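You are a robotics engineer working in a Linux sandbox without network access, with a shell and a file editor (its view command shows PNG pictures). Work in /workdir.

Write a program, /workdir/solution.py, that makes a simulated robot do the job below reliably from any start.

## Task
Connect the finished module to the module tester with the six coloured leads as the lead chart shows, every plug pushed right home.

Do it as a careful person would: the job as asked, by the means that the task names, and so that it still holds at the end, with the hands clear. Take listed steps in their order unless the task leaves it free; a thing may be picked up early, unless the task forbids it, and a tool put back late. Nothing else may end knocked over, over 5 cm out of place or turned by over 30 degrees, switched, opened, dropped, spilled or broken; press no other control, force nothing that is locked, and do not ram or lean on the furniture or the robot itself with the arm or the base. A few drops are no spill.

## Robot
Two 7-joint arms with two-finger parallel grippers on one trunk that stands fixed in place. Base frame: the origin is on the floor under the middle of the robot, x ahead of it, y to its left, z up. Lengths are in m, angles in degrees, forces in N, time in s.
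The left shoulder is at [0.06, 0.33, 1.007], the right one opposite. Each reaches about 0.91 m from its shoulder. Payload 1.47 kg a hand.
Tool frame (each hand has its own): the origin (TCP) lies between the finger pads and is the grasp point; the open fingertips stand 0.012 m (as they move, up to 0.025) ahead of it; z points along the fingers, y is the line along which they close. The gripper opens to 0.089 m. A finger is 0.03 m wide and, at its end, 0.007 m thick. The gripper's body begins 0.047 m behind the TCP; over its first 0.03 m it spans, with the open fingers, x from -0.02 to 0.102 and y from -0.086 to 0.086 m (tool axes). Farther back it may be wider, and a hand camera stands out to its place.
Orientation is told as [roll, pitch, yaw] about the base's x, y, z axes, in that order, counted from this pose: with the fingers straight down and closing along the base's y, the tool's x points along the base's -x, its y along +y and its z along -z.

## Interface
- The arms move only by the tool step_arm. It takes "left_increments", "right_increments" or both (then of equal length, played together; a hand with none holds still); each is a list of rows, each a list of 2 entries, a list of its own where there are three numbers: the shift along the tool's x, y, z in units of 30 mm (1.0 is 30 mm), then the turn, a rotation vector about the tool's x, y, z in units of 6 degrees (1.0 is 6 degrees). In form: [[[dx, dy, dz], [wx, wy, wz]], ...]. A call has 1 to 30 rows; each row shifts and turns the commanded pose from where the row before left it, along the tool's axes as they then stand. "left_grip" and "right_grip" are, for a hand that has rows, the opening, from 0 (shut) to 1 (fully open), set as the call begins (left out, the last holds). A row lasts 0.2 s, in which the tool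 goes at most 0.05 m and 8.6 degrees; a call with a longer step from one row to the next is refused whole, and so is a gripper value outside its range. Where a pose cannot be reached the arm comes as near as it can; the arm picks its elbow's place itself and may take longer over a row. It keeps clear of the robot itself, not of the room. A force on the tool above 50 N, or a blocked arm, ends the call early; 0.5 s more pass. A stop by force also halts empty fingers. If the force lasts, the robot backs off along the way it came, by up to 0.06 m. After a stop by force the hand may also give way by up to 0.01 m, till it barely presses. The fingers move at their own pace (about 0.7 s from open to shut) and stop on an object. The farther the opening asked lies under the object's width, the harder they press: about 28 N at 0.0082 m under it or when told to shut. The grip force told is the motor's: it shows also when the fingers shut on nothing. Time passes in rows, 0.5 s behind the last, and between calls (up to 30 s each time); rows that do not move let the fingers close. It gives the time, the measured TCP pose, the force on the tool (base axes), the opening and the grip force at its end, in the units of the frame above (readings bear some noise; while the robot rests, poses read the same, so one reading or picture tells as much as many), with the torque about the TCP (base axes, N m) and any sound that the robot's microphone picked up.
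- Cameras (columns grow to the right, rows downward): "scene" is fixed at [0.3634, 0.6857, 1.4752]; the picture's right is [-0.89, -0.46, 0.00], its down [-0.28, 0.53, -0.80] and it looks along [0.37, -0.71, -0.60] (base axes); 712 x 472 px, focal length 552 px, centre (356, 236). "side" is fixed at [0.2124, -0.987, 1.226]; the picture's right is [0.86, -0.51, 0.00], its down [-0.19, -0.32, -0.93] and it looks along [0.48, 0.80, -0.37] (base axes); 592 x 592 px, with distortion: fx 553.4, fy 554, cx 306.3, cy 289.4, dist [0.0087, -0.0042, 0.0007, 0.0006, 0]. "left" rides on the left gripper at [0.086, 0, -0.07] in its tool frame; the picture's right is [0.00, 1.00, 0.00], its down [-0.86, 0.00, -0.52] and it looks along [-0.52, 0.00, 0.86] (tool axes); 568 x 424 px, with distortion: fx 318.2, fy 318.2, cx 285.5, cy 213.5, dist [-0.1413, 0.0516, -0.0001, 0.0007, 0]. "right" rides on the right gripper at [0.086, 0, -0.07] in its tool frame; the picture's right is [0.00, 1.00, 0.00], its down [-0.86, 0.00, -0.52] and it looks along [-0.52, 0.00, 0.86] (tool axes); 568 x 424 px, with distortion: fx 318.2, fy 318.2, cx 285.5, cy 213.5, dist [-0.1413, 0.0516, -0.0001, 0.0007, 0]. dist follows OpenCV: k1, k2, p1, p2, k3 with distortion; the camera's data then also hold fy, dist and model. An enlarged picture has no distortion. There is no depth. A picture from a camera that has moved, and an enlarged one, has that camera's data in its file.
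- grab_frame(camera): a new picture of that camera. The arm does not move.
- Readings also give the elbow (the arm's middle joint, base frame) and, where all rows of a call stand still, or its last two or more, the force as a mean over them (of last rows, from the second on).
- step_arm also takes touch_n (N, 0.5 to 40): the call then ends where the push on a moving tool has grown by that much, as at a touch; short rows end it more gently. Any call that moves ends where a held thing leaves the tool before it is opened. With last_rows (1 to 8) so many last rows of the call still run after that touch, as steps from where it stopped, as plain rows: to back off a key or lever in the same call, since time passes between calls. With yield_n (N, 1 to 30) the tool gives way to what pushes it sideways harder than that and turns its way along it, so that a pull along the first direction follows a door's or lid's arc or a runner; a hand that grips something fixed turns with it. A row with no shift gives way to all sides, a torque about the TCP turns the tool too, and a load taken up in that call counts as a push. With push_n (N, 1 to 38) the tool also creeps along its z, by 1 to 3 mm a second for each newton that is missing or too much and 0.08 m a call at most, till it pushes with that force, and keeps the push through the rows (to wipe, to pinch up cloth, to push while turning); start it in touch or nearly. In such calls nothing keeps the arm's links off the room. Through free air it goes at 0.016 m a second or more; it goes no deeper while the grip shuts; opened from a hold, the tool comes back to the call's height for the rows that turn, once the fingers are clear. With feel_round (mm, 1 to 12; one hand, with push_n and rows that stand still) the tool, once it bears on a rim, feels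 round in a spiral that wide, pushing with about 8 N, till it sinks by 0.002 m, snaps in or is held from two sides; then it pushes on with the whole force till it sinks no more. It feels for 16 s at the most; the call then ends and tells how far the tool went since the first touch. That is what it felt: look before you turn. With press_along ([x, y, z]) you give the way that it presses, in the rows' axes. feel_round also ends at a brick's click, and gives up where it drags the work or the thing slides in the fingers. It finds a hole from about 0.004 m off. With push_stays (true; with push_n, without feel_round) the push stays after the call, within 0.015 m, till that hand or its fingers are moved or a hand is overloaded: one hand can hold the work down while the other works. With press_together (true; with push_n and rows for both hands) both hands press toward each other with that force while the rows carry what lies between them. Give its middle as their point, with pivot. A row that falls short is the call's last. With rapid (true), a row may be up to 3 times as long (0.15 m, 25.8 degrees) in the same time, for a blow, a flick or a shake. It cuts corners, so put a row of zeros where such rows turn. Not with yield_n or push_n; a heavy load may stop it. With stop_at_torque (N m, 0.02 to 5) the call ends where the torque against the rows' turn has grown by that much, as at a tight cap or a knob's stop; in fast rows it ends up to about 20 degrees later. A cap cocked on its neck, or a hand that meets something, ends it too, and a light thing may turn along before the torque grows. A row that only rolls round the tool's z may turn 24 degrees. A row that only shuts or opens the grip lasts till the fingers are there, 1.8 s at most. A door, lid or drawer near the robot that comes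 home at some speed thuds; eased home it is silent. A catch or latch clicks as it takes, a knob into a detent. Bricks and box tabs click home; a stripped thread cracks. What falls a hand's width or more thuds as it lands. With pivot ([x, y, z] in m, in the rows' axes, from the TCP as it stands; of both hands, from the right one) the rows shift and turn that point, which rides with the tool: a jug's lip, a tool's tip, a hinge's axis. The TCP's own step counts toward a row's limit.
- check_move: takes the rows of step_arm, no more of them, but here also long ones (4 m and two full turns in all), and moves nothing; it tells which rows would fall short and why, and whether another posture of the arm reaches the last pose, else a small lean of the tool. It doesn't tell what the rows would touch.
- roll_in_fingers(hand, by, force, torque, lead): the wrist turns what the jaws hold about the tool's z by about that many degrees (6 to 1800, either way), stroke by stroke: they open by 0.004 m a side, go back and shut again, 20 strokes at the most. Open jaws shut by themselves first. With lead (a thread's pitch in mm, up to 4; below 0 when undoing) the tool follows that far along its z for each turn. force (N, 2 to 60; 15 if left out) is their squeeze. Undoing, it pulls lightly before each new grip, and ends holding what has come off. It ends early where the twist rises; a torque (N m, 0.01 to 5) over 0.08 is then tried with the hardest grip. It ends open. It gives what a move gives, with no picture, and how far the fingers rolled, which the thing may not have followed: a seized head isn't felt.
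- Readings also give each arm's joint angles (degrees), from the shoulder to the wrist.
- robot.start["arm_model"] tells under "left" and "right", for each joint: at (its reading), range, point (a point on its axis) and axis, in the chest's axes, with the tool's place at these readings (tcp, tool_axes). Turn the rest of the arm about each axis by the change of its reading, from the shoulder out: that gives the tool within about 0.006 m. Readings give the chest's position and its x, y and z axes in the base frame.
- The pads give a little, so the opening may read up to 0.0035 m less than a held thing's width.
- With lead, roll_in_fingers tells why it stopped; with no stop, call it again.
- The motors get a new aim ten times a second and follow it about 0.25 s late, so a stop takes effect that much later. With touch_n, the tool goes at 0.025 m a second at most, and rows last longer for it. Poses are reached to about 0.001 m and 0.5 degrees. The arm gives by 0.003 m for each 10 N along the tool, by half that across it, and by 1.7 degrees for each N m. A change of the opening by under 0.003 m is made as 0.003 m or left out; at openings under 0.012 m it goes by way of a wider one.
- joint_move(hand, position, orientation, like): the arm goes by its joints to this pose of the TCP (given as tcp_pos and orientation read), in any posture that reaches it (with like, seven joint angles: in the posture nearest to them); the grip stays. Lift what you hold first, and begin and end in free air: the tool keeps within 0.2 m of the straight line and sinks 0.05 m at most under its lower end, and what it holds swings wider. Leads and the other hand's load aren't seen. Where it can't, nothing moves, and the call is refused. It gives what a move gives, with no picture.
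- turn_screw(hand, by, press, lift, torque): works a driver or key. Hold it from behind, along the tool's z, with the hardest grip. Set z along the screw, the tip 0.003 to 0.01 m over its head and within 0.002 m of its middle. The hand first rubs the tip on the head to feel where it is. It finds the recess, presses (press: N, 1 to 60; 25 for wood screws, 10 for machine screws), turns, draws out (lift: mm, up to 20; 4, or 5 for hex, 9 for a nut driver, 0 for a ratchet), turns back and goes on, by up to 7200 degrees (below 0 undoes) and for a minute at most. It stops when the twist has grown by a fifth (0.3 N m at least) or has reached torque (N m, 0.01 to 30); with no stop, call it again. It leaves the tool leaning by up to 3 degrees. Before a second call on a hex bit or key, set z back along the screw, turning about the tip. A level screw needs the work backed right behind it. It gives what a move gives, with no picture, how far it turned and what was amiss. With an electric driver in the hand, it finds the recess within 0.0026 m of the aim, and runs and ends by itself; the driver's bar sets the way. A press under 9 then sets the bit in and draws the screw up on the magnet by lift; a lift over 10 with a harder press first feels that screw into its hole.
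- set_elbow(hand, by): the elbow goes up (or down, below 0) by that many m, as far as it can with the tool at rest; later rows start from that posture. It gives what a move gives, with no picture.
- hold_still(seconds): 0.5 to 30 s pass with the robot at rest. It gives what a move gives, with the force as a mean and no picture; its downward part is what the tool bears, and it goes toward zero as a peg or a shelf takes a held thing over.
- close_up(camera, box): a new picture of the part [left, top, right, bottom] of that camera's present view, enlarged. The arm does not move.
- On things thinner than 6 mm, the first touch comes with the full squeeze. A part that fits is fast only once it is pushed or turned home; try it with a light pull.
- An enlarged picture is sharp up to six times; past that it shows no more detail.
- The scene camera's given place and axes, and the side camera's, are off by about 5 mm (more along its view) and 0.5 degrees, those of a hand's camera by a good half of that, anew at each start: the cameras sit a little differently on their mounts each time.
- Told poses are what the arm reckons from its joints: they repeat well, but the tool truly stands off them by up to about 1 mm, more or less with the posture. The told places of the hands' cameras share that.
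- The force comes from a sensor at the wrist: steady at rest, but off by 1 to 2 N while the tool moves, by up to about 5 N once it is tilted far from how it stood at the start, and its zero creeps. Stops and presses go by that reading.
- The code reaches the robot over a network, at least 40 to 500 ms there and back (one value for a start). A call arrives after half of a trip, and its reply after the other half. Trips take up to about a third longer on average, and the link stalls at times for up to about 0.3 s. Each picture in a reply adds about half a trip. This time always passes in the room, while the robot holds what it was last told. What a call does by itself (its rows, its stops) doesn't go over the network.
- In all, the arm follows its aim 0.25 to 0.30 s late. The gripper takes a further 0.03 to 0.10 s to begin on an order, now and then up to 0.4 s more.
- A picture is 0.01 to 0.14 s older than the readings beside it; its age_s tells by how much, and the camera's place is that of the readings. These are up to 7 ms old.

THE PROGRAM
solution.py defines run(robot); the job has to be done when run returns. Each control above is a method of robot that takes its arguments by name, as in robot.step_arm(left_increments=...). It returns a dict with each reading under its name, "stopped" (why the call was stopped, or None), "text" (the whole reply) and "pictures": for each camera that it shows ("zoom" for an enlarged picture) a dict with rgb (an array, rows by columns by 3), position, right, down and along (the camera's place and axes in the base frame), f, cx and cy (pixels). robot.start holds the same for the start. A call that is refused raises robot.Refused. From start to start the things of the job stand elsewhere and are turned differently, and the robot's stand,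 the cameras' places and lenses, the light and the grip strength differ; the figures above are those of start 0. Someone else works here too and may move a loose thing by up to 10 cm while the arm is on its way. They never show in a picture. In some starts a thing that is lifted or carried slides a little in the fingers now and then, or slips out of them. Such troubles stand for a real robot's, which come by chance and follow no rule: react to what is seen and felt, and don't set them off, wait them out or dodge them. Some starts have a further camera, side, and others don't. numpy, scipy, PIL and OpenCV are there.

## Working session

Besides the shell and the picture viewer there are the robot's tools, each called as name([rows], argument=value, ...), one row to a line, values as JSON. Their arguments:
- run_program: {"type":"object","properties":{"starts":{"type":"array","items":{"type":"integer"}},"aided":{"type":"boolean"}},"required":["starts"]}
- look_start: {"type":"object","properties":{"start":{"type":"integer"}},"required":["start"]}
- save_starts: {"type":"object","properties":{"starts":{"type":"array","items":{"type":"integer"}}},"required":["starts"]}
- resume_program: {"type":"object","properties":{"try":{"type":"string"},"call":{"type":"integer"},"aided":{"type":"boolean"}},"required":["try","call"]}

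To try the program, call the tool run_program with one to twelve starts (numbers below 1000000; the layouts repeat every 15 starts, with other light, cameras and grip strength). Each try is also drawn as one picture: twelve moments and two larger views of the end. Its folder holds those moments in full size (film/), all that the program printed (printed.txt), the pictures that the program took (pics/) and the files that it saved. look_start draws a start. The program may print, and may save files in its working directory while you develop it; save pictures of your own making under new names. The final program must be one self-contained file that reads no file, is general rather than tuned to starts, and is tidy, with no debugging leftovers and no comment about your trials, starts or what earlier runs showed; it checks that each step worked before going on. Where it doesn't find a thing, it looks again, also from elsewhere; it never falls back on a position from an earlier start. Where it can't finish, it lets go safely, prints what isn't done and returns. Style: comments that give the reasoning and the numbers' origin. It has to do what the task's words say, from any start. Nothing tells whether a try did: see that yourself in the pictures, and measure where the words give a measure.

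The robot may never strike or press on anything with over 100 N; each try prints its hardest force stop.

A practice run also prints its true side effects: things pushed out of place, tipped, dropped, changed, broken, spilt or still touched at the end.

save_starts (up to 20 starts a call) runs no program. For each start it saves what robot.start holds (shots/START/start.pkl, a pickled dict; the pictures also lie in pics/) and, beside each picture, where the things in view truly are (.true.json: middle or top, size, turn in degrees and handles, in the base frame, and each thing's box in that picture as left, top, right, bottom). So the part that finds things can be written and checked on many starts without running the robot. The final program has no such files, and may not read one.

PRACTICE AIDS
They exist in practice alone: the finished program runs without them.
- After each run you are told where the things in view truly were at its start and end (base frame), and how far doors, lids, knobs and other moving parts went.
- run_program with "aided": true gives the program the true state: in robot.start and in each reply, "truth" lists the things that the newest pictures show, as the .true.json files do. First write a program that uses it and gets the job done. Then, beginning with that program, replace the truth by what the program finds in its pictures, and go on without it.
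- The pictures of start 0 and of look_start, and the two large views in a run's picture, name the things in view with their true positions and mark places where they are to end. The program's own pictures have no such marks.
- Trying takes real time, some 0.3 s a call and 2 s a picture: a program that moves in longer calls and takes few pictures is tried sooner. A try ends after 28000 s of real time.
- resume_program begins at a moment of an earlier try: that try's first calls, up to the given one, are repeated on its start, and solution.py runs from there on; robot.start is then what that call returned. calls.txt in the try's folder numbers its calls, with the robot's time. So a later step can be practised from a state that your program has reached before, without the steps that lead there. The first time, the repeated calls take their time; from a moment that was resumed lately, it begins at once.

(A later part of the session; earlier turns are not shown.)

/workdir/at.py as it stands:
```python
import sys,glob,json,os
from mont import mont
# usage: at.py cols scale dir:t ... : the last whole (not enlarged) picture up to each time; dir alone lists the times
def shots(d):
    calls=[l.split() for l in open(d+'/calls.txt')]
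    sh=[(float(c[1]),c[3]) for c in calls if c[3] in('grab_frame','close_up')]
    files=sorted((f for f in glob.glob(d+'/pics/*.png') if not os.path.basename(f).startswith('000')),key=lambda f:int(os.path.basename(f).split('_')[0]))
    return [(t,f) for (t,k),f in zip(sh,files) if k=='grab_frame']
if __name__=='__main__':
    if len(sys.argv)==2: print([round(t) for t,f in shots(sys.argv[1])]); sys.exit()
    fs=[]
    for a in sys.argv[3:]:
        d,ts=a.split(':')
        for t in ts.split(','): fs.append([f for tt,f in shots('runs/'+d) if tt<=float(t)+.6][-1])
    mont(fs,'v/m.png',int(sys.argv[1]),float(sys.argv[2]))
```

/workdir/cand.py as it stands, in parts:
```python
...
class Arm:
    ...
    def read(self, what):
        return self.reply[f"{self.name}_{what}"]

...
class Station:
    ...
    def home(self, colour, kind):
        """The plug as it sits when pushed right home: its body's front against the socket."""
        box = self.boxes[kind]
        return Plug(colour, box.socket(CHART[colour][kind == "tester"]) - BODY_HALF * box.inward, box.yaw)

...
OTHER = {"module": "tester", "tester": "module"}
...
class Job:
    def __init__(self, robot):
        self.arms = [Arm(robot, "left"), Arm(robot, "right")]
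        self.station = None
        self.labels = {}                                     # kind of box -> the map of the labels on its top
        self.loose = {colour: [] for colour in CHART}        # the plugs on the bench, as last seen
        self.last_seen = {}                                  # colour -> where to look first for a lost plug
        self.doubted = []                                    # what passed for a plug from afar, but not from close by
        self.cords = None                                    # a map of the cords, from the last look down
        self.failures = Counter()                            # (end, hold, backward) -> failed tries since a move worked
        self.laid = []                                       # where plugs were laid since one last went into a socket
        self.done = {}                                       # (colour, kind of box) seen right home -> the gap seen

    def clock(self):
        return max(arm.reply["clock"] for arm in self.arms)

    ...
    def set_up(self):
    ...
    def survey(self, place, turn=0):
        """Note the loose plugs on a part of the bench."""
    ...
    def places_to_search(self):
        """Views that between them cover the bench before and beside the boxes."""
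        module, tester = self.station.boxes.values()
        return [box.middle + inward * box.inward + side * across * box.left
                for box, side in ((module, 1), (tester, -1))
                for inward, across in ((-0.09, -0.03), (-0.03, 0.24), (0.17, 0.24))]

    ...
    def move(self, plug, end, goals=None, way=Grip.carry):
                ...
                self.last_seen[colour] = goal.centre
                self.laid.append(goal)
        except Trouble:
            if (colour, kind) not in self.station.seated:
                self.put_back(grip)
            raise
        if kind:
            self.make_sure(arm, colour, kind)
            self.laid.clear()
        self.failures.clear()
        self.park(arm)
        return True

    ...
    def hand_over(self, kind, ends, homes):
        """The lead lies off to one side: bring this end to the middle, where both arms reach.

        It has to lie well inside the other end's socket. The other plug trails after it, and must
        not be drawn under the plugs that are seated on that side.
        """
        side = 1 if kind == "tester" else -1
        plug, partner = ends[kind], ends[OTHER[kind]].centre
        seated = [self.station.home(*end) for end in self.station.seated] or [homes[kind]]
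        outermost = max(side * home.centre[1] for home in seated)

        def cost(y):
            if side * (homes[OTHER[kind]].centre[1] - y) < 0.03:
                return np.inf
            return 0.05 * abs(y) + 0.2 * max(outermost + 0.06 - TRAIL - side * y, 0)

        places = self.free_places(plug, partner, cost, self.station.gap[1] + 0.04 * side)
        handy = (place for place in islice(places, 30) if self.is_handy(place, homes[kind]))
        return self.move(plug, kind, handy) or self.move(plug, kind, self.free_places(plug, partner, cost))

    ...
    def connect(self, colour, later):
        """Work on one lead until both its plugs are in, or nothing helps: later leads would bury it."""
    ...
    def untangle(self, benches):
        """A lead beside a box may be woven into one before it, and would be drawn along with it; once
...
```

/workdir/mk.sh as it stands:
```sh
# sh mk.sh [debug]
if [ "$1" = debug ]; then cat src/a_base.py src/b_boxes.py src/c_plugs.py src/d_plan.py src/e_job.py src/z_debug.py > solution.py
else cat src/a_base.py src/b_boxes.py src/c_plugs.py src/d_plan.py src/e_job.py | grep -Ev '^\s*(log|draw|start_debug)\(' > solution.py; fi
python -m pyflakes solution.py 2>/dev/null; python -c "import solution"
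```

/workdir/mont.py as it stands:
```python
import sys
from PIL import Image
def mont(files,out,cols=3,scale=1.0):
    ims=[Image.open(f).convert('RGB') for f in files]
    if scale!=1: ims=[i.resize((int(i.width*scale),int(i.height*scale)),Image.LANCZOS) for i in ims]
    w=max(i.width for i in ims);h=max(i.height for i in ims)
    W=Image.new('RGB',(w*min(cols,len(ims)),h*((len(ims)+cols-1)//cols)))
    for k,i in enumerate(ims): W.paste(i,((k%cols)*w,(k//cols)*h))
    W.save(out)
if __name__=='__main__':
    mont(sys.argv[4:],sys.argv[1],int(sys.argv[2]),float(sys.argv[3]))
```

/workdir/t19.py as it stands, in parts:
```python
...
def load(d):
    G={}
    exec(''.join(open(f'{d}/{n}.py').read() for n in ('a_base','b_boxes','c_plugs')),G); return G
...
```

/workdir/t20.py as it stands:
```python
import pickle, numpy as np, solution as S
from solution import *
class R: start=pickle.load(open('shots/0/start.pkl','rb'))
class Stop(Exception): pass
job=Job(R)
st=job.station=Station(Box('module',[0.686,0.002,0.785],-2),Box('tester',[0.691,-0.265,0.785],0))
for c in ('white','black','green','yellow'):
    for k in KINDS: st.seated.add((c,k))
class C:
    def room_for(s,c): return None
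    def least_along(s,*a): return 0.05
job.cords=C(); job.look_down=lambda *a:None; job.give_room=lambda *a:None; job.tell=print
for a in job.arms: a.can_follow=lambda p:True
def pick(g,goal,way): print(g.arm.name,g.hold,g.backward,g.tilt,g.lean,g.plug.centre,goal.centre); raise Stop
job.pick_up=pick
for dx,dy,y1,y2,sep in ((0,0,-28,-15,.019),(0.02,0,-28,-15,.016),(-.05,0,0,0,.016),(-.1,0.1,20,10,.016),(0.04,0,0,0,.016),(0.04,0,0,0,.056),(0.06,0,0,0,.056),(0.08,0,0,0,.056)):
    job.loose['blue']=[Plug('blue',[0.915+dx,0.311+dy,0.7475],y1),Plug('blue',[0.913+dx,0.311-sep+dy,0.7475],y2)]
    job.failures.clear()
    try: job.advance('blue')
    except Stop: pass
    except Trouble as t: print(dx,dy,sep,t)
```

run_program(starts=[1020,1029,1026,1033], aided=true)

```text
start 1020: the program crashed; ended at 225 s after 100 calls; force stops 0; side effects: none; picture: runs/028_start1020/film.png
truly, at the start (base frame, m): black test lead middle [0.645, 0.029, 0.743]; black test plug middle [0.639, -0.101, 0.747], turned 160.0 degrees; black test plug middle [0.586, -0.082, 0.747], turned 160.0 degrees; blue test lead middle [0.79, 0.343, 0.743]; blue test plug middle [0.913, 0.308, 0.747], turned -119.0 degrees; blue test plug middle [0.887, 0.259, 0.747], turned -119.0 degrees; green test lead middle [0.614, -0.412, 0.745]; green test plug middle [0.74, -0.418, 0.747], turned -102.0 degrees; green test plug middle [0.73, -0.472, 0.747], turned -104.0 degrees; yellow test lead middle [0.608, 0.215, 0.743]; yellow test plug middle [0.734, 0.241, 0.747], turned -91.0 degrees; yellow test plug middle [0.733, 0.185, 0.747], turned -91.0 degrees; red test lead middle [0.721, -0.57, 0.743]; red test plug middle [0.84, -0.521, 0.747], turned -80.0 degrees; white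 test lead middle [0.566, -0.29, 0.744]; white test plug middle [0.587, -0.162, 0.747], turned -22.0 degrees
truly, at the end (base frame, m): black test lead middle [0.645, 0.029, 0.743]; black test plug middle [0.639, -0.101, 0.747], turned 160.0 degrees; black test plug middle [0.586, -0.082, 0.748], turned 160.0 degrees; blue test lead middle [0.602, 0.041, 0.751]; blue test plug middle [0.621, -0.154, 0.748], turned 29.0 degrees; blue test plug middle [0.703, 0.225, 0.748], turned 159.0 degrees; green test lead middle [0.614, -0.412, 0.745]; green test plug middle [0.74, -0.418, 0.747], turned -102.0 degrees; green test plug middle [0.73, -0.472, 0.747], turned -104.0 degrees; yellow test lead middle [0.604, 0.204, 0.743]; yellow test plug middle [0.724, 0.196, 0.747], turned -92.0 degrees; yellow test plug middle [0.732, 0.181, 0.747], turned -92.0 degrees; red test lead middle [0.721, -0.57, 0.743]; red test plug middle [0.84, -0.521, 0.747], turned -80.0 degrees; white test lead middle [0.566, -0.29, 0.744]; white test plug middle [0.587, -0.163, 0.747], turned -22.0 degrees
   71 s  The left hand takes the blue plug for the tester by its body, to lay it at [0.902 0.295].
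hop True
[(array([0.911, 0.31 , 0.747]), -30), (array([0.9  , 0.298, 0.747]), -174)]
  128 s  The left hand takes the blue plug for the module by its cone, to lay it at [ 0.593 -0.138].
[(array([0.702, 0.223, 0.747]), 69), (array([ 0.621, -0.151,  0.747]), -62)]
Traceback (most recent call last):
  File "solution.py", line 1866, in run
    raise RuntimeError("end of test")
RuntimeError: end of test

start 1029: the program crashed; ended at 203 s after 94 calls; force stops 0; side effects: none; picture: runs/028_start1029/film.png
truly, at the start (base frame, m): black test lead middle [0.56, 0.122, 0.743]; black test plug middle [0.612, 0.004, 0.747], turned -169.0 degrees; black test plug middle [0.557, -0.007, 0.747], turned -169.0 degrees; blue test lead middle [0.753, 0.401, 0.743]; blue test plug middle [0.869, 0.456, 0.747], turned -77.0 degrees; blue test plug middle [0.881, 0.402, 0.747], turned -77.0 degrees; green test lead middle [0.536, -0.354, 0.743]; green test plug middle [0.66, -0.319, 0.747], turned -86.0 degrees; green test plug middle [0.663, -0.376, 0.747], turned -87.0 degrees; yellow test lead middle [0.779, 0.265, 0.743]; yellow test plug middle [0.874, 0.346, 0.747], turned -56.0 degrees; yellow test plug middle [0.906, 0.301, 0.747], turned -56.0 degrees; red test lead middle [0.769, -0.406, 0.743]; red test plug middle [0.886, -0.353, 0.747], turned -78.0 degrees; red test plug middle [0.897, -0.408, 0.747], turned -78.0 degrees; white test lead middle [0.633, -0.254, 0.743]
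truly, at the end (base frame, m): black test lead middle [0.56, 0.122, 0.743]; black test plug middle [0.612, 0.004, 0.747], turned -169.0 degrees; black test plug middle [0.557, -0.007, 0.747], turned -169.0 degrees; blue test lead middle [0.753, 0.401, 0.743]; blue test plug middle [0.869, 0.456, 0.747], turned -77.0 degrees; blue test plug middle [0.881, 0.402, 0.747], turned -77.0 degrees; green test lead middle [0.536, -0.349, 0.742]; green test plug middle [0.66, -0.319, 0.747], turned -86.0 degrees; green test plug middle [0.66, -0.346, 0.748], turned -79.0 degrees; yellow test lead middle [0.779, 0.265, 0.743]; yellow test plug middle [0.874, 0.346, 0.747], turned -56.0 degrees; yellow test plug middle [0.906, 0.301, 0.747], turned -56.0 degrees; red test lead middle [0.545, -0.227, 0.745]; red test plug middle [0.599, -0.053, 0.748], turned -40.0 degrees; red test plug middle [0.663, -0.377, 0.749], turned -132.0 degrees; white test lead middle [0.633, -0.254, 0.743]
   62 s  The right hand takes the red plug for the tester by its body, to lay it at [ 0.89  -0.393].
hop True
[(array([ 0.884, -0.412,  0.747]), 13), (array([ 0.856, -0.396,  0.747]), -2)]
  117 s  The right hand takes the red plug for the module by its cone, to lay it at [ 0.602 -0.063].
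[(array([ 0.596, -0.055,  0.747]), 50), (array([ 0.661, -0.375,  0.747]), -43)]
Traceback (most recent call last):
  File "solution.py", line 1866, in run
    raise RuntimeError("end of test")
RuntimeError: end of test

start 1026: the program crashed; ended at 220 s after 97 calls; force stops 0; side effects: none; picture: runs/028_start1026/film.png
truly, at the start (base frame, m): black test lead middle [0.639, 0.241, 0.743]; black test plug middle [0.619, 0.114, 0.747], turned 158.0 degrees; black test plug middle [0.567, 0.135, 0.747], turned 158.0 degrees; blue test lead middle [0.738, 0.468, 0.743]; blue test plug middle [0.824, 0.475, 0.747], turned -52.0 degrees; blue test plug middle [0.859, 0.431, 0.747], turned -52.0 degrees; green test lead middle [0.693, -0.257, 0.743]; green test plug middle [0.818, -0.228, 0.747], turned -90.0 degrees; green test plug middle [0.818, -0.284, 0.747], turned -90.0 degrees; yellow test lead middle [0.627, 0.42, 0.743]; yellow test plug middle [0.752, 0.446, 0.747], turned -92.0 degrees; yellow test plug middle [0.753, 0.393, 0.747], turned -90.0 degrees; red test lead middle [0.781, -0.325, 0.743]; red test plug middle [0.912, -0.341, 0.747], turned -124.0 degrees; red test plug middle [0.88, -0.387, 0.747], turned -124.0 degrees; white test lead middle [0.577, -0.125, 0.743]
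truly, at the end (base frame, m): black test lead middle [0.639, 0.241, 0.743]; black test plug middle [0.619, 0.114, 0.747], turned 158.0 degrees; black test plug middle [0.567, 0.135, 0.747], turned 158.0 degrees; blue test lead middle [0.738, 0.468, 0.743]; blue test plug middle [0.824, 0.475, 0.747], turned -52.0 degrees; blue test plug middle [0.859, 0.431, 0.747], turned -52.0 degrees; green test lead middle [0.693, -0.256, 0.743]; green test plug middle [0.818, -0.228, 0.747], turned -90.0 degrees; green test plug middle [0.818, -0.284, 0.748], turned -90.0 degrees; yellow test lead middle [0.627, 0.42, 0.743]; yellow test plug middle [0.752, 0.446, 0.747], turned -92.0 degrees; yellow test plug middle [0.753, 0.393, 0.747], turned -90.0 degrees; red test lead middle [0.633, -0.116, 0.748]; red test plug middle [0.705, -0.304, 0.748], turned 39.0 degrees; red test plug middle [0.664, 0.077, 0.748], turned -172.0 degrees; white test lead middle [0.578, -0.125, 0.743]
   68 s  The right hand takes the red plug for the tester by its body, to lay it at [ 0.898 -0.352].
hop True
[(array([ 0.906, -0.337,  0.747]), -32), (array([ 0.87 , -0.337,  0.747]), -20)]
  126 s  The right hand takes the red plug for the tester by its cone, to lay it at [0.627 0.064].
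[(array([ 0.702, -0.301,  0.747]), -51), (array([0.664, 0.074, 0.747]), 97)]
Traceback (most recent call last):
  File "solution.py", line 1866, in run
    raise RuntimeError("end of test")
RuntimeError: end of test

start 1033: the program crashed; ended at 234 s after 94 calls; force stops 0; side effects: none; picture: runs/028_start1033/film.png
truly, at the start (base frame, m): black test lead middle [0.505, 0.018, 0.738]; black test plug middle [0.589, -0.078, 0.747], turned -152.0 degrees; black test plug middle [0.539, -0.105, 0.747], turned -152.0 degrees; blue test lead middle [0.771, 0.291, 0.743]; green test lead middle [0.652, -0.458, 0.743]; green test plug middle [0.776, -0.424, 0.747], turned -87.0 degrees; green test plug middle [0.779, -0.48, 0.747], turned -87.0 degrees; yellow test lead middle [0.581, 0.137, 0.743]; yellow test plug middle [0.679, 0.22, 0.747], turned -62.0 degrees; yellow test plug middle [0.705, 0.171, 0.747], turned -62.0 degrees; red test lead middle [0.692, -0.609, 0.743]; red test plug middle [0.802, -0.542, 0.747], turned -71.0 degrees; red test plug middle [0.82, -0.596, 0.747], turned -71.0 degrees; white test lead middle [0.557, -0.358, 0.743]; white test plug middle [0.587, -0.233, 0.747], turned -26.0 degrees; white test plug middle [0.638, -0.258, 0.747], turned -26.0 degrees
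truly, at the end (base frame, m): black test lead middle [0.505, 0.018, 0.738]; black test plug middle [0.589, -0.078, 0.747], turned -152.0 degrees; black test plug middle [0.539, -0.105, 0.747], turned -152.0 degrees; blue test lead middle [0.564, 0.151, 0.744]; blue test plug middle [0.704, 0.265, 0.748], turned -56.0 degrees; blue test plug middle [0.616, -0.005, 0.748], turned -135.0 degrees; green test lead middle [0.652, -0.458, 0.743]; green test plug middle [0.776, -0.424, 0.747], turned -87.0 degrees; green test plug middle [0.779, -0.48, 0.747], turned -87.0 degrees; yellow test lead middle [0.581, 0.137, 0.743]; yellow test plug middle [0.679, 0.22, 0.747], turned -62.0 degrees; yellow test plug middle [0.705, 0.171, 0.747], turned -62.0 degrees; red test lead middle [0.692, -0.609, 0.743]; red test plug middle [0.802, -0.542, 0.747], turned -71.0 degrees; red test plug middle [0.82, -0.596, 0.747], turned -71.0 degrees; white test lead middle [0.557, -0.358, 0.743]
   89 s  The left hand takes the blue plug for the tester by its body, to lay it at [0.893 0.299].
hop True
[(array([0.86 , 0.295, 0.746]), 11), (array([0.882, 0.316, 0.746]), -2)]
  149 s  The left hand takes the blue plug for the tester by its cone, to lay it at [0.617 0.003].
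[(array([0.7  , 0.263, 0.746]), 34), (array([ 0.613, -0.003,  0.746]), -45)]
Traceback (most recent call last):
  File "solution.py", line 1866, in run
    raise RuntimeError("end of test")
RuntimeError: end of test
```

```bash
cd /workdir && sh mk.sh && cmp solution.py cand.py; head -42 runs/027_start42/printed.txt; python - <<'E'
from PIL import Image
import glob
from at import shots
from mont import mont
fs=[]
for s in (39,53,21,35,47,33,37,42,43,44,40):
    sh=shots(f'runs/027_start{s}')
    fs+= [sh[-2][1], sh[-1][1]]
    print(s,[round(t) for t,f in sh[-3:]])
mont(fs,'v/m.png',6,0.55)
E
```

```text
  108 s  The left hand takes the black plug for the module by its body, to lay it at [0.619 0.15 ].
  166 s  The left hand takes the black plug for the module by its rear, to plug it in.
  240 s  The left hand takes the white plug for the module by its rear, to plug it in.
  321 s  The right hand takes the white plug for the tester by its rear, to plug it in.
  403 s  The right hand takes the black plug for the tester by its rear, to plug it in.
  488 s  The right hand takes the green plug for the module by its body, to lay it at [ 0.587 -0.158].
  558 s  The right hand takes the green plug for the tester by its rear, to plug it in.
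  646 s  The left hand takes the green plug for the module by its rear, to plug it in.
  733 s  The left hand takes the yellow plug for the tester by its body, to lay it at [0.64  0.038].
  793 s  The left hand takes the yellow plug for the module by its rear, to plug it in.
  884 s  The left hand takes the yellow plug for the tester by its cone, to lay it at [ 0.588 -0.228].
  901 s  Looking again: the yellow plug needs another grip.
  915 s  The left hand takes the yellow plug for the tester by its cone, to lay it at [ 0.588 -0.228].
  939 s  Looking again: the fingers do not get down to the yellow plug.
  939 s  Looking again: no plug of the yellow lead can be taken.
 1042 s  Looking again: a plug of the yellow lead was not found.
 1051 s  Lifting the yellow lead clear of the others.
 1051 s  The left hand takes the yellow plug for the module by its rear, to lay it at [0.785 0.29 ].
 1175 s  The left hand takes the yellow plug for the tester by its body, to lay it at [0.64  0.038].
 1231 s  Looking again: the yellow plug did not get there.
 1249 s  The left hand takes the yellow plug for the tester by its body, to lay it at [0.64  0.038].
 1314 s  The left hand takes the yellow plug for the module by its rear, to plug it in.
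 1473 s  The left hand takes the yellow plug for the tester by its cone, to lay it at [ 0.588 -0.228].
 1482 s  Looking again: the yellow plug needs another grip.
 1494 s  The left hand takes the yellow plug for the tester by its cone, to lay it at [ 0.588 -0.228].
 1515 s  Looking again: the fingers do not get down to the yellow plug.
 1515 s  Looking again: no plug of the yellow lead can be taken.
 1602 s  The left hand takes the yellow plug for the tester by its cone, to lay it at [ 0.588 -0.228].
 1612 s  Looking again: the yellow plug needs another grip.
 1624 s  The left hand takes the yellow plug for the tester by its cone, to lay it at [ 0.588 -0.228].
 1644 s  Looking again: the fingers do not get down to the yellow plug.
 1647 s  Lifting the yellow lead clear of the others.
 1647 s  The left hand takes the yellow plug for the module by its rear, to lay it at [0.785 0.29 ].
 1770 s  The left hand takes the yellow plug for the tester by its body, to lay it at [0.64  0.045].
 1840 s  The left hand takes the yellow plug for the module by its rear, to plug it in.
 1996 s  The right hand takes the yellow plug for the tester by its cone, to lay it at [ 0.588 -0.228].
 2011 s  Looking again: the yellow plug needs another grip.
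 2032 s  The left hand takes the yellow plug for the tester by its cone, to lay it at [ 0.588 -0.228].
 2068 s  Looking again: the yellow plug did not get there.
 2183 s  Looking again: a plug of the yellow lead was not found.
 2196 s  The left hand takes the blue plug for the tester by its rear, to lay it at [0.641 0.031].
 2260 s  The left hand takes the blue plug for the module by its rear, to plug it in.
39 [1986, 2060, 2084]
53 [1577, 1641, 1662]
21 [1467, 1527, 1547]
35 [2064, 2146, 2168]
47 [1504, 1568, 1587]
33 [1509, 1582, 1606]
37 [1740, 1809, 1830]
42 [3281, 3362, 3388]
43 [1419, 1485, 1505]
44 [1412, 1485, 1504]
40 [1556, 1617, 1639]
```

View /workdir/v/m.png

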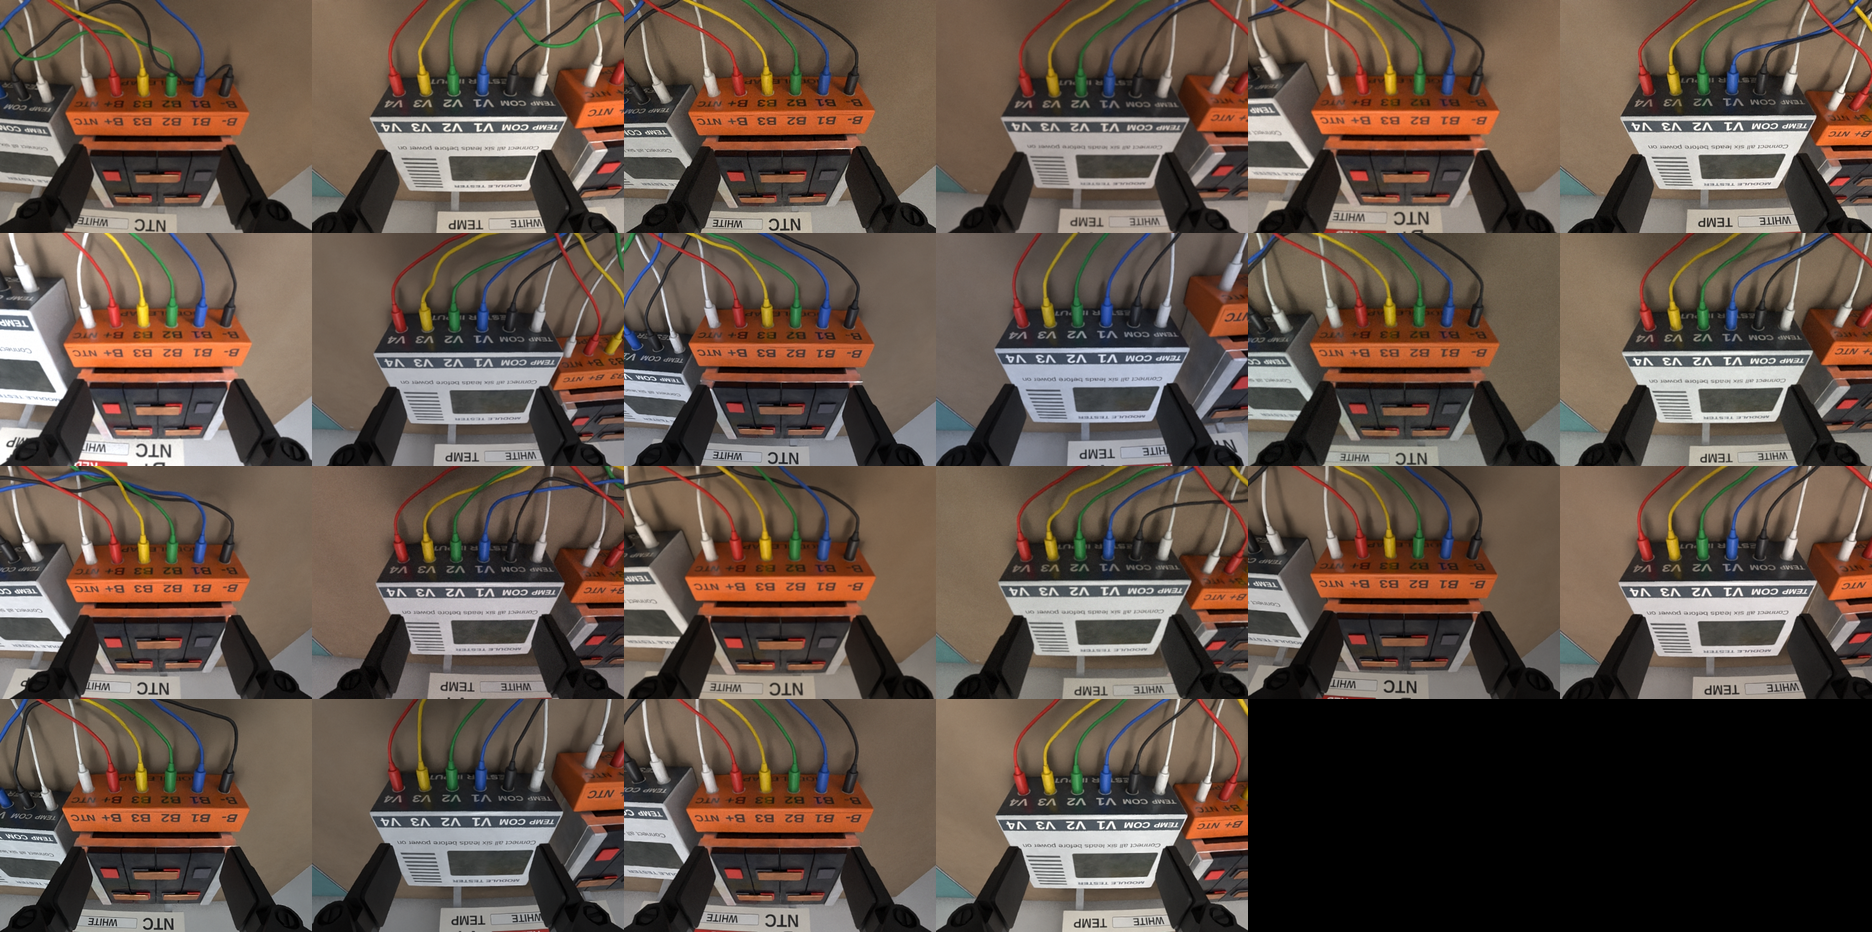

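```bash
cd /workdir && for s in 42 35 30 33 37; do python at.py runs/027_start$s; done; python at.py 4 0.8 027_start42:793,884,1314,1473 027_start35:1060,1160 027_start30:1480,1587 027_start33:1050,1225 027_start37:1356,1434
```

```text
[10, 13, 16, 19, 23, 26, 29, 38, 41, 44, 47, 50, 53, 56, 66, 71, 74, 86, 91, 95, 109, 166, 240, 322, 395, 483, 488, 558, 639, 728, 734, 793, 876, 879, 884, 915, 944, 947, 959, 972, 976, 989, 993, 1010, 1014, 1018, 1026, 1030, 1038, 1042, 1052, 1150, 1160, 1171, 1176, 1245, 1250, 1314, 1393, 1396, 1408, 1420, 1424, 1437, 1441, 1458, 1464, 1494, 1520, 1523, 1535, 1547, 1551, 1564, 1568, 1585, 1588, 1594, 1624, 1648, 1744, 1755, 1766, 1771, 1841, 1922, 1926, 1937, 1950, 1953, 1966, 1970, 1987, 1990, 1996, 2024, 2079, 2090, 2094, 2096, 2100, 2114, 2118, 2131, 2135, 2152, 2155, 2158, 2167, 2170, 2179, 2183, 2189, 2260, 2348, 2448, 2453, 2517, 2594, 2684, 2704, 2754, 2771, 2788, 2791, 2795, 2800, 2806, 2820, 2823, 2834, 2838, 2842, 2847, 2853, 2884, 2938, 2948, 2953, 2958, 2978, 3014, 3108, 3119, 3129, 3134, 3201, 3281, 3362, 3388]
[11, 14, 16, 19, 22, 24, 27, 35, 37, 40, 42, 46, 48, 50, 60, 63, 66, 72, 84, 88, 91, 184, 188, 191, 197, 210, 214, 227, 281, 354, 358, 412, 416, 469, 561, 631, 634, 689, 760, 765, 831, 834, 838, 907, 990, 995, 1061, 1154, 1156, 1160, 1198, 1221, 1224, 1227, 1232, 1235, 1246, 1249, 1260, 1263, 1266, 1270, 1273, 1280, 1284, 1292, 1383, 1393, 1402, 1406, 1472, 1568, 1664, 1669, 1742, 1810, 1904, 1908, 1983, 2064, 2146, 2168]
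[14, 17, 20, 24, 28, 31, 34, 44, 47, 50, 53, 58, 61, 64, 74, 86, 90, 103, 108, 112, 116, 218, 230, 234, 246, 251, 256, 264, 327, 341, 344, 403, 480, 558, 562, 597, 624, 664, 709, 759, 773, 777, 790, 802, 807, 811, 880, 892, 897, 981, 1067, 1073, 1156, 1160, 1223, 1309, 1406, 1411, 1480, 1580, 1583, 1587, 1601, 1604, 1616, 1620, 1625, 1631, 1634, 1638, 1651, 1655, 1666, 1670, 1676, 1688, 1784, 1795, 1806, 1811, 1876, 1959, 1964, 2032, 2107, 2110, 2115, 2117, 2121, 2124, 2129, 2131, 2135, 2138, 2150, 2155, 2234, 2239, 2300, 2376, 2476, 2502, 2517, 2541, 2558, 2561, 2565, 2568, 2572, 2575, 2579, 2581, 2585, 2588, 2600, 2626, 2642, 2665, 2683, 2687, 2690, 2694, 2696, 2700, 2703, 2707, 2710, 2721, 2748, 2764, 2787]
[8, 11, 14, 16, 20, 22, 25, 33, 36, 38, 41, 44, 47, 49, 59, 64, 67, 80, 84, 88, 101, 192, 197, 201, 214, 218, 222, 300, 369, 450, 521, 526, 603, 673, 743, 748, 820, 900, 981, 985, 1050, 1126, 1128, 1142, 1153, 1156, 1169, 1172, 1177, 1180, 1183, 1192, 1196, 1203, 1206, 1212, 1217, 1247, 1302, 1366, 1370, 1441, 1509, 1582, 1606]
[9, 12, 14, 16, 19, 21, 23, 30, 33, 35, 37, 40, 42, 44, 55, 58, 61, 74, 77, 81, 91, 177, 272, 276, 280, 294, 298, 302, 308, 357, 425, 490, 492, 538, 609, 684, 689, 763, 826, 885, 889, 962, 1000, 1010, 1018, 1020, 1024, 1027, 1100, 1133, 1215, 1217, 1220, 1224, 1238, 1241, 1244, 1252, 1254, 1257, 1260, 1268, 1271, 1274, 1281, 1284, 1287, 1290, 1356, 1429, 1457, 1493, 1555, 1614, 1618, 1683, 1740, 1809, 1830]
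```

View /workdir/v/m.png

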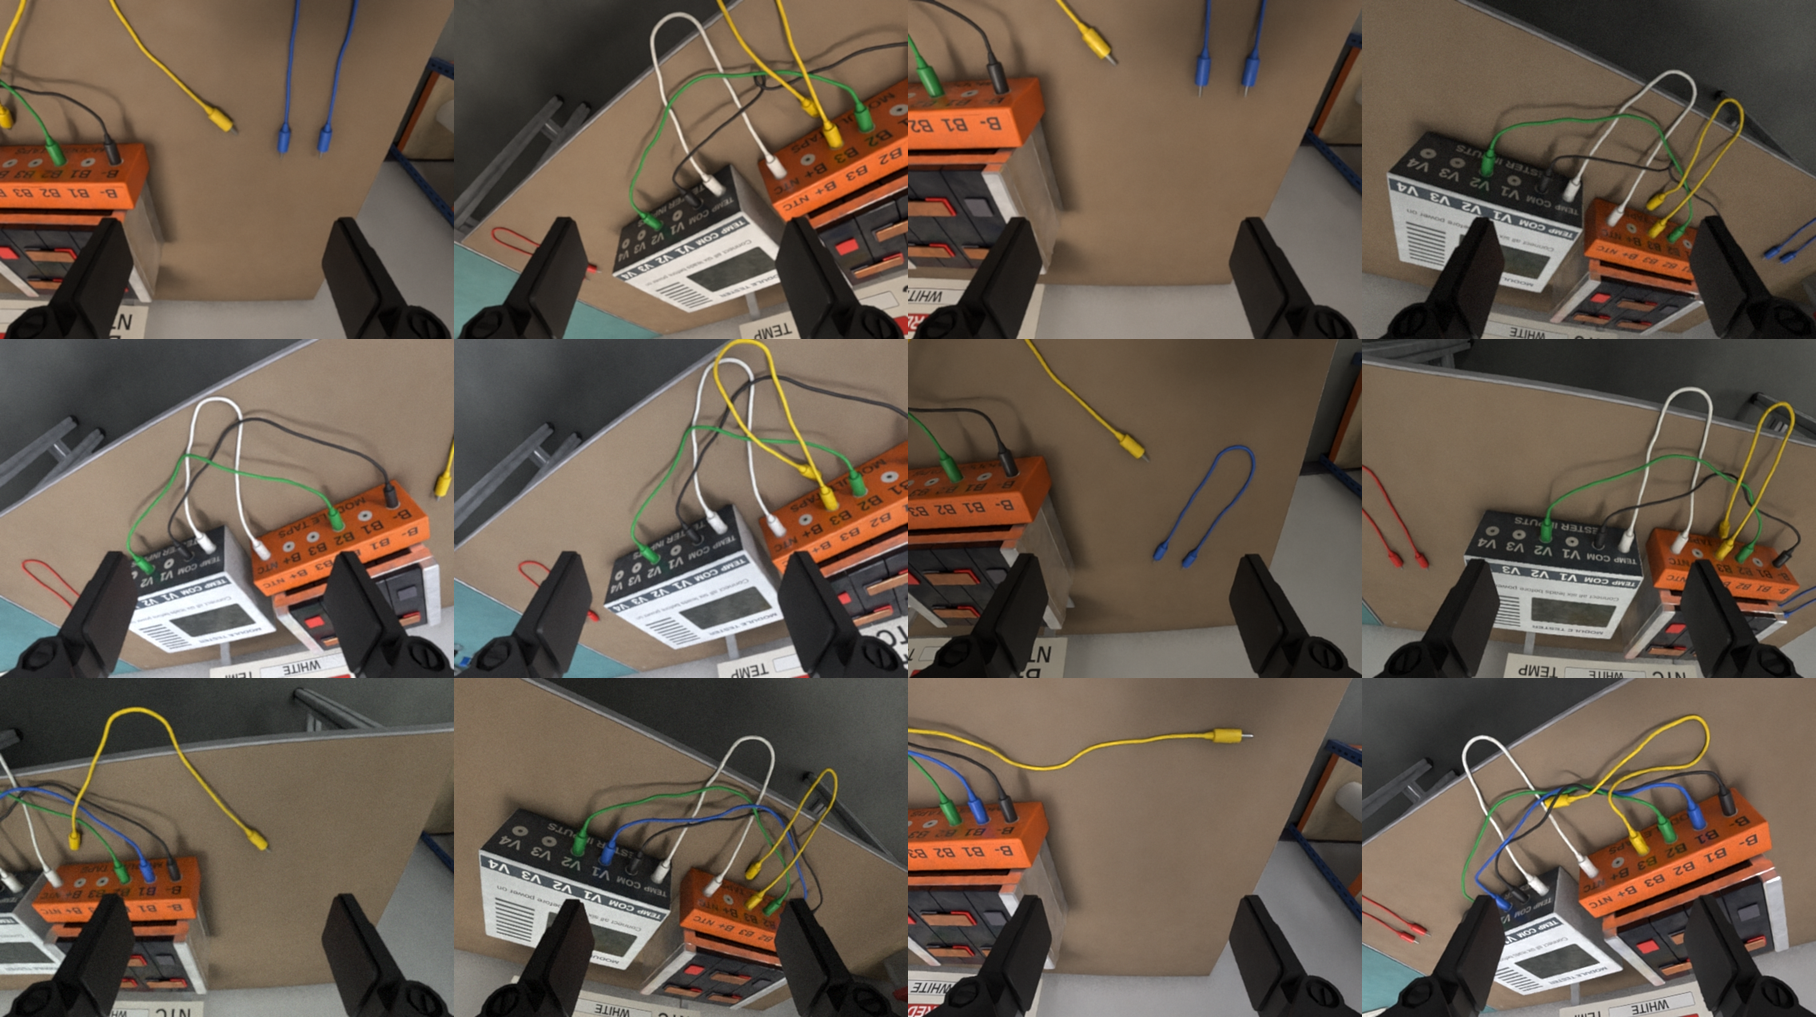

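```bash
cd /workdir; grep -n "yellow" runs/025_start16/printed.txt | head -40; head -12 runs/025_start16/printed.txt
```

```text
9:  640 s  The left hand takes the yellow plug for the tester by its body, to lay it at [0.663 0.046].
10:  700 s  The left hand takes the yellow plug for the module by its rear, to plug it in.
11:  796 s  The right hand takes the yellow plug for the tester by its rear, to plug it in.
   88 s  The left hand takes the white plug for the module by its rear, to plug it in.
  155 s  The right hand takes the white plug for the tester by its rear, to plug it in.
  226 s  The right hand takes the black plug for the tester by its rear, to plug it in.
  296 s  The left hand takes the black plug for the module by its rear, to plug it in.
  369 s  The right hand takes the green plug for the module by its body, to lay it at [0.626 0.06 ].
  457 s  The right hand takes the green plug for the tester by its pin, to lay it at [ 0.606 -0.248].
  512 s  The right hand takes the green plug for the tester by its rear, to plug it in.
  574 s  The left hand takes the green plug for the module by its rear, to plug it in.
  640 s  The left hand takes the yellow plug for the tester by its body, to lay it at [0.663 0.046].
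  700 s  The left hand takes the yellow plug for the module by its rear, to plug it in.
  796 s  The right hand takes the yellow plug for the tester by its rear, to plug it in.
  872 s  The left hand takes the blue plug for the tester by its body, to lay it at [ 0.635 -0.017].
```

```bash
cd /workdir && ls runs/025_start16 | head -8; ls runs/025_start16 | grep -i -E "log|txt"; ls runs/025_start16/d*_hover_yellow*.pkl; cat > t21.py <<'E'
import glob,pickle,re,numpy as np,os
for d in sorted(glob.glob('runs/025_start*')):
    txt=open(d+'/printed.txt').read().splitlines()
    lays=[l for l in txt if 'yellow' in l]
    fs=sorted(glob.glob(d+'/d*_hover_yellow*.pkl'))
    out=[]
    for f in fs[:6]:
        vs,e,more,_=pickle.load(open(f,'rb'))
        out.append(f"({e['centre'][0]:.3f},{e['centre'][1]:.3f},{e['yaw']:.0f})")
    st=pickle.load(open(d+'/cal.pkl','rb'))[0] if os.path.exists(d+'/cal.pkl') else None
    print(d[-7:],' '.join(out))
    print('     ',' | '.join(re.sub(r'.*? s  (The )?|hand takes the yellow plug for the|by its|, to|lay it at| yellow','',l) for l in lays[:7]))
    if st is not None: print('     ',st)
E
python t21.py 2>&1 | cut -c1-330
```

```text
calls.txt
d001_hover_white.jpg
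d001_hover_white.pkl
d002_hand_white.jpg
d002_hand_white.pkl
d003_socket_white.jpg
d003_socket_white.pkl
d004_seat_white.jpg
calls.txt
log.txt
printed.txt
runs/025_start16/d027_hover_yellow.pkl
runs/025_start16/d028_hover_yellow.pkl
runs/025_start16/d032_hover_yellow.pkl
start15 (0.731,0.185,-2) (0.667,0.232,43) (0.667,-0.016,-3) (0.780,0.193,-35) (0.828,0.255,46) (0.639,-0.036,36)
      left  tester  rear  [ 0.629 -0.061]. | left  module  rear plug it in. | yellow plug stands 3.5 mm out of the module: pushing it again. | Looking again: a plug of the lead was not found. | Looking again: a plug of the lead was not found. | Lifting the lead clear of the others. | left  module  rear  [0.774 0.197].
start16 (0.808,0.300,5) (0.693,0.338,44) (0.660,0.053,15)
      left  tester  body  [0.663 0.046]. | left  module  rear plug it in. | right  tester  rear plug it in.
start18 (0.744,0.319,4) (0.584,0.257,98) (0.642,0.081,-1) (0.774,0.314,-30) (0.549,0.293,60) (0.607,-0.034,-25)
      Lifting the lead clear of the others. | left  module  body  [0.791 0.31 ]. | left  module  rear plug it in. | yellow plug stands 4.2 mm out of the module: pushing it again. | Looking again: a plug of the lead was not found. | Looking again: a plug of the lead was not found. | Lifting the lead clear of the others.
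start22 (0.685,0.338,-16) (0.787,0.356,-2) (0.698,0.360,42) (0.635,0.051,26) (0.598,-0.234,-66)
      Lifting the lead clear of the others. | left  module  body  [0.787 0.356]. | left  tester  body  [0.632 0.042]. | left  module  rear plug it in. | left  tester  cone  [ 0.611 -0.224]. | right  tester  rear plug it in.
start24 (0.903,0.299,34) (0.762,0.270,22) (0.566,0.250,28) (0.635,0.038,-12) (0.636,0.038,-12) (0.649,0.074,6)
      left  tester  body  [0.618 0.035]. | left  module  body  [0.567 0.245]. | left  module  rear plug it in. | left  tester  cone  [ 0.602 -0.231]. | Looking again: the plug needs another grip. | Looking again: no plug of the lead can be taken. | left  tester  cone  [ 0.602 -0.231].
start25 (0.848,0.223,-27) (0.752,0.234,19) (0.642,0.013,8) (0.641,0.011,12) (0.559,-0.288,-78)
      left  tester  body  [ 0.639 -0.002]. | left  module  rear plug it in. | right  tester  cone  [ 0.585 -0.275]. | Looking again: the plug needs another grip. | right  tester  cone  [ 0.585 -0.275]. | right  tester  rear plug it in.
start26 (0.817,0.271,-20) (0.748,0.293,18) (0.647,0.080,16) (0.647,0.079,18) (0.551,-0.225,-75)
      left  tester  body  [0.639 0.06 ]. | left  module  rear plug it in. | left  tester  cone  [ 0.576 -0.213]. | Looking again: the plug needs another grip. | left  tester  cone  [ 0.576 -0.213]. | right  tester  rear plug it in.
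start27 (0.658,0.253,-5) (0.663,0.326,44) (0.628,0.029,-8)
      left  tester  body  [0.631 0.031]. | left  module  rear plug it in. | right  tester  rear plug it in.
start28 (0.675,0.218,28) (0.836,0.194,-1) (0.773,0.191,38) (0.594,0.152,29) (0.647,-0.042,28) (0.593,-0.333,-61)
      Lifting the lead clear of the others. | left  module  body  [0.837 0.194]. | left  tester  body  [ 0.639 -0.054]. | left  module  body  [0.597 0.149]. | right  module  rear plug it in. | right  tester  cone  [ 0.605 -0.327]. | right  tester  rear plug it in.
start29 (0.777,0.429,11) (0.764,0.392,-6) (0.597,0.344,51) (0.610,0.133,-18) (0.571,-0.128,-60)
      Lifting the lead clear of the others. | left  module  body  [0.761 0.391]. | left  tester  rear  [0.601 0.13 ]. | left  module  rear plug it in. | right  tester  cone  [ 0.593 -0.129]. | right  tester  rear plug it in.
start34 (0.801,0.302,-0) (0.719,0.312,32) (0.616,0.054,13)
      left  tester  body  [0.619 0.056]. | left  module  rear plug it in. | right  tester  rear plug it in.
start38 (0.701,0.406,6) (0.817,0.443,1) (0.724,0.451,56) (0.604,0.180,40) (0.603,0.180,38) (0.601,0.179,38)
      Lifting the lead clear of the others. | left  module  body  [0.818 0.442]. | left  tester  rear  [0.615 0.138]. | left  module  rear plug it in. | right  tester  rear plug it in. | Looking again: the plug was not gripped cleanly. | right  tester  rear plug it in.
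```

```bash
cd /workdir && python - <<'E'
p='src/e_job.py'; s=open(p).read()
def rep(a,b):
    global s
    assert s.count(a)==1,a
    s=s.replace(a,b)
rep('''        self.done = {} ''','''        self.begun_anew = Counter()                          # colour -> how often that lead was begun anew
        self.done = {} ''')
rep('''        outermost = max(side * home.centre[1] for home in seated)

        def cost(y):
            if side * (homes[OTHER[kind]].centre[1] - y) < 0.03:
''','''        outermost = max(side * home.centre[1] for home in seated)
        # The cord's twist can roll this plug under the other as that one goes in, so a new start allows more.
        inside = 0.03 + 0.013 * self.begun_anew[plug.colour]

        def cost(y):
            if side * (homes[OTHER[kind]].centre[1] - y) < inside:
''')
rep('''        self.laid.clear()
        caught =''','''        self.laid.clear()
        self.begun_anew[colour] += 1
        caught =''')
open(p,'w').write(s)
E
sh mk.sh; cp solution.py cand.py; awk 'length>120' solution.py; python t20.py | head -2; cat >> solution.py <<'E'


PATIENCE = 1080
def run(robot):
    job = Job(robot)
    job.begun_anew["yellow"] = 2
    job.set_up()
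    benches = [job.survey(place) for place in job.places_to_search()]
    if job.untangle(benches):
        benches = [job.survey(place) for place in job.places_to_search()]
    order = job.order(benches)
    print(order, job.station.home("yellow", "module").centre.round(3))
    for place, colour in enumerate(order):
        job.connect(colour, order[place + 1:])
        if colour == "yellow":
            break
    print(job.clock(), sorted(job.done))
    raise RuntimeError("end of test")
E
python -c "import solution"
```

```text
The left hand takes the blue plug for the tester by its cone, to lay it at [ 0.599 -0.047].
left cone True -30 0 [0.913  0.292  0.7475] [ 0.59901073 -0.04747106  0.7475    ]
```

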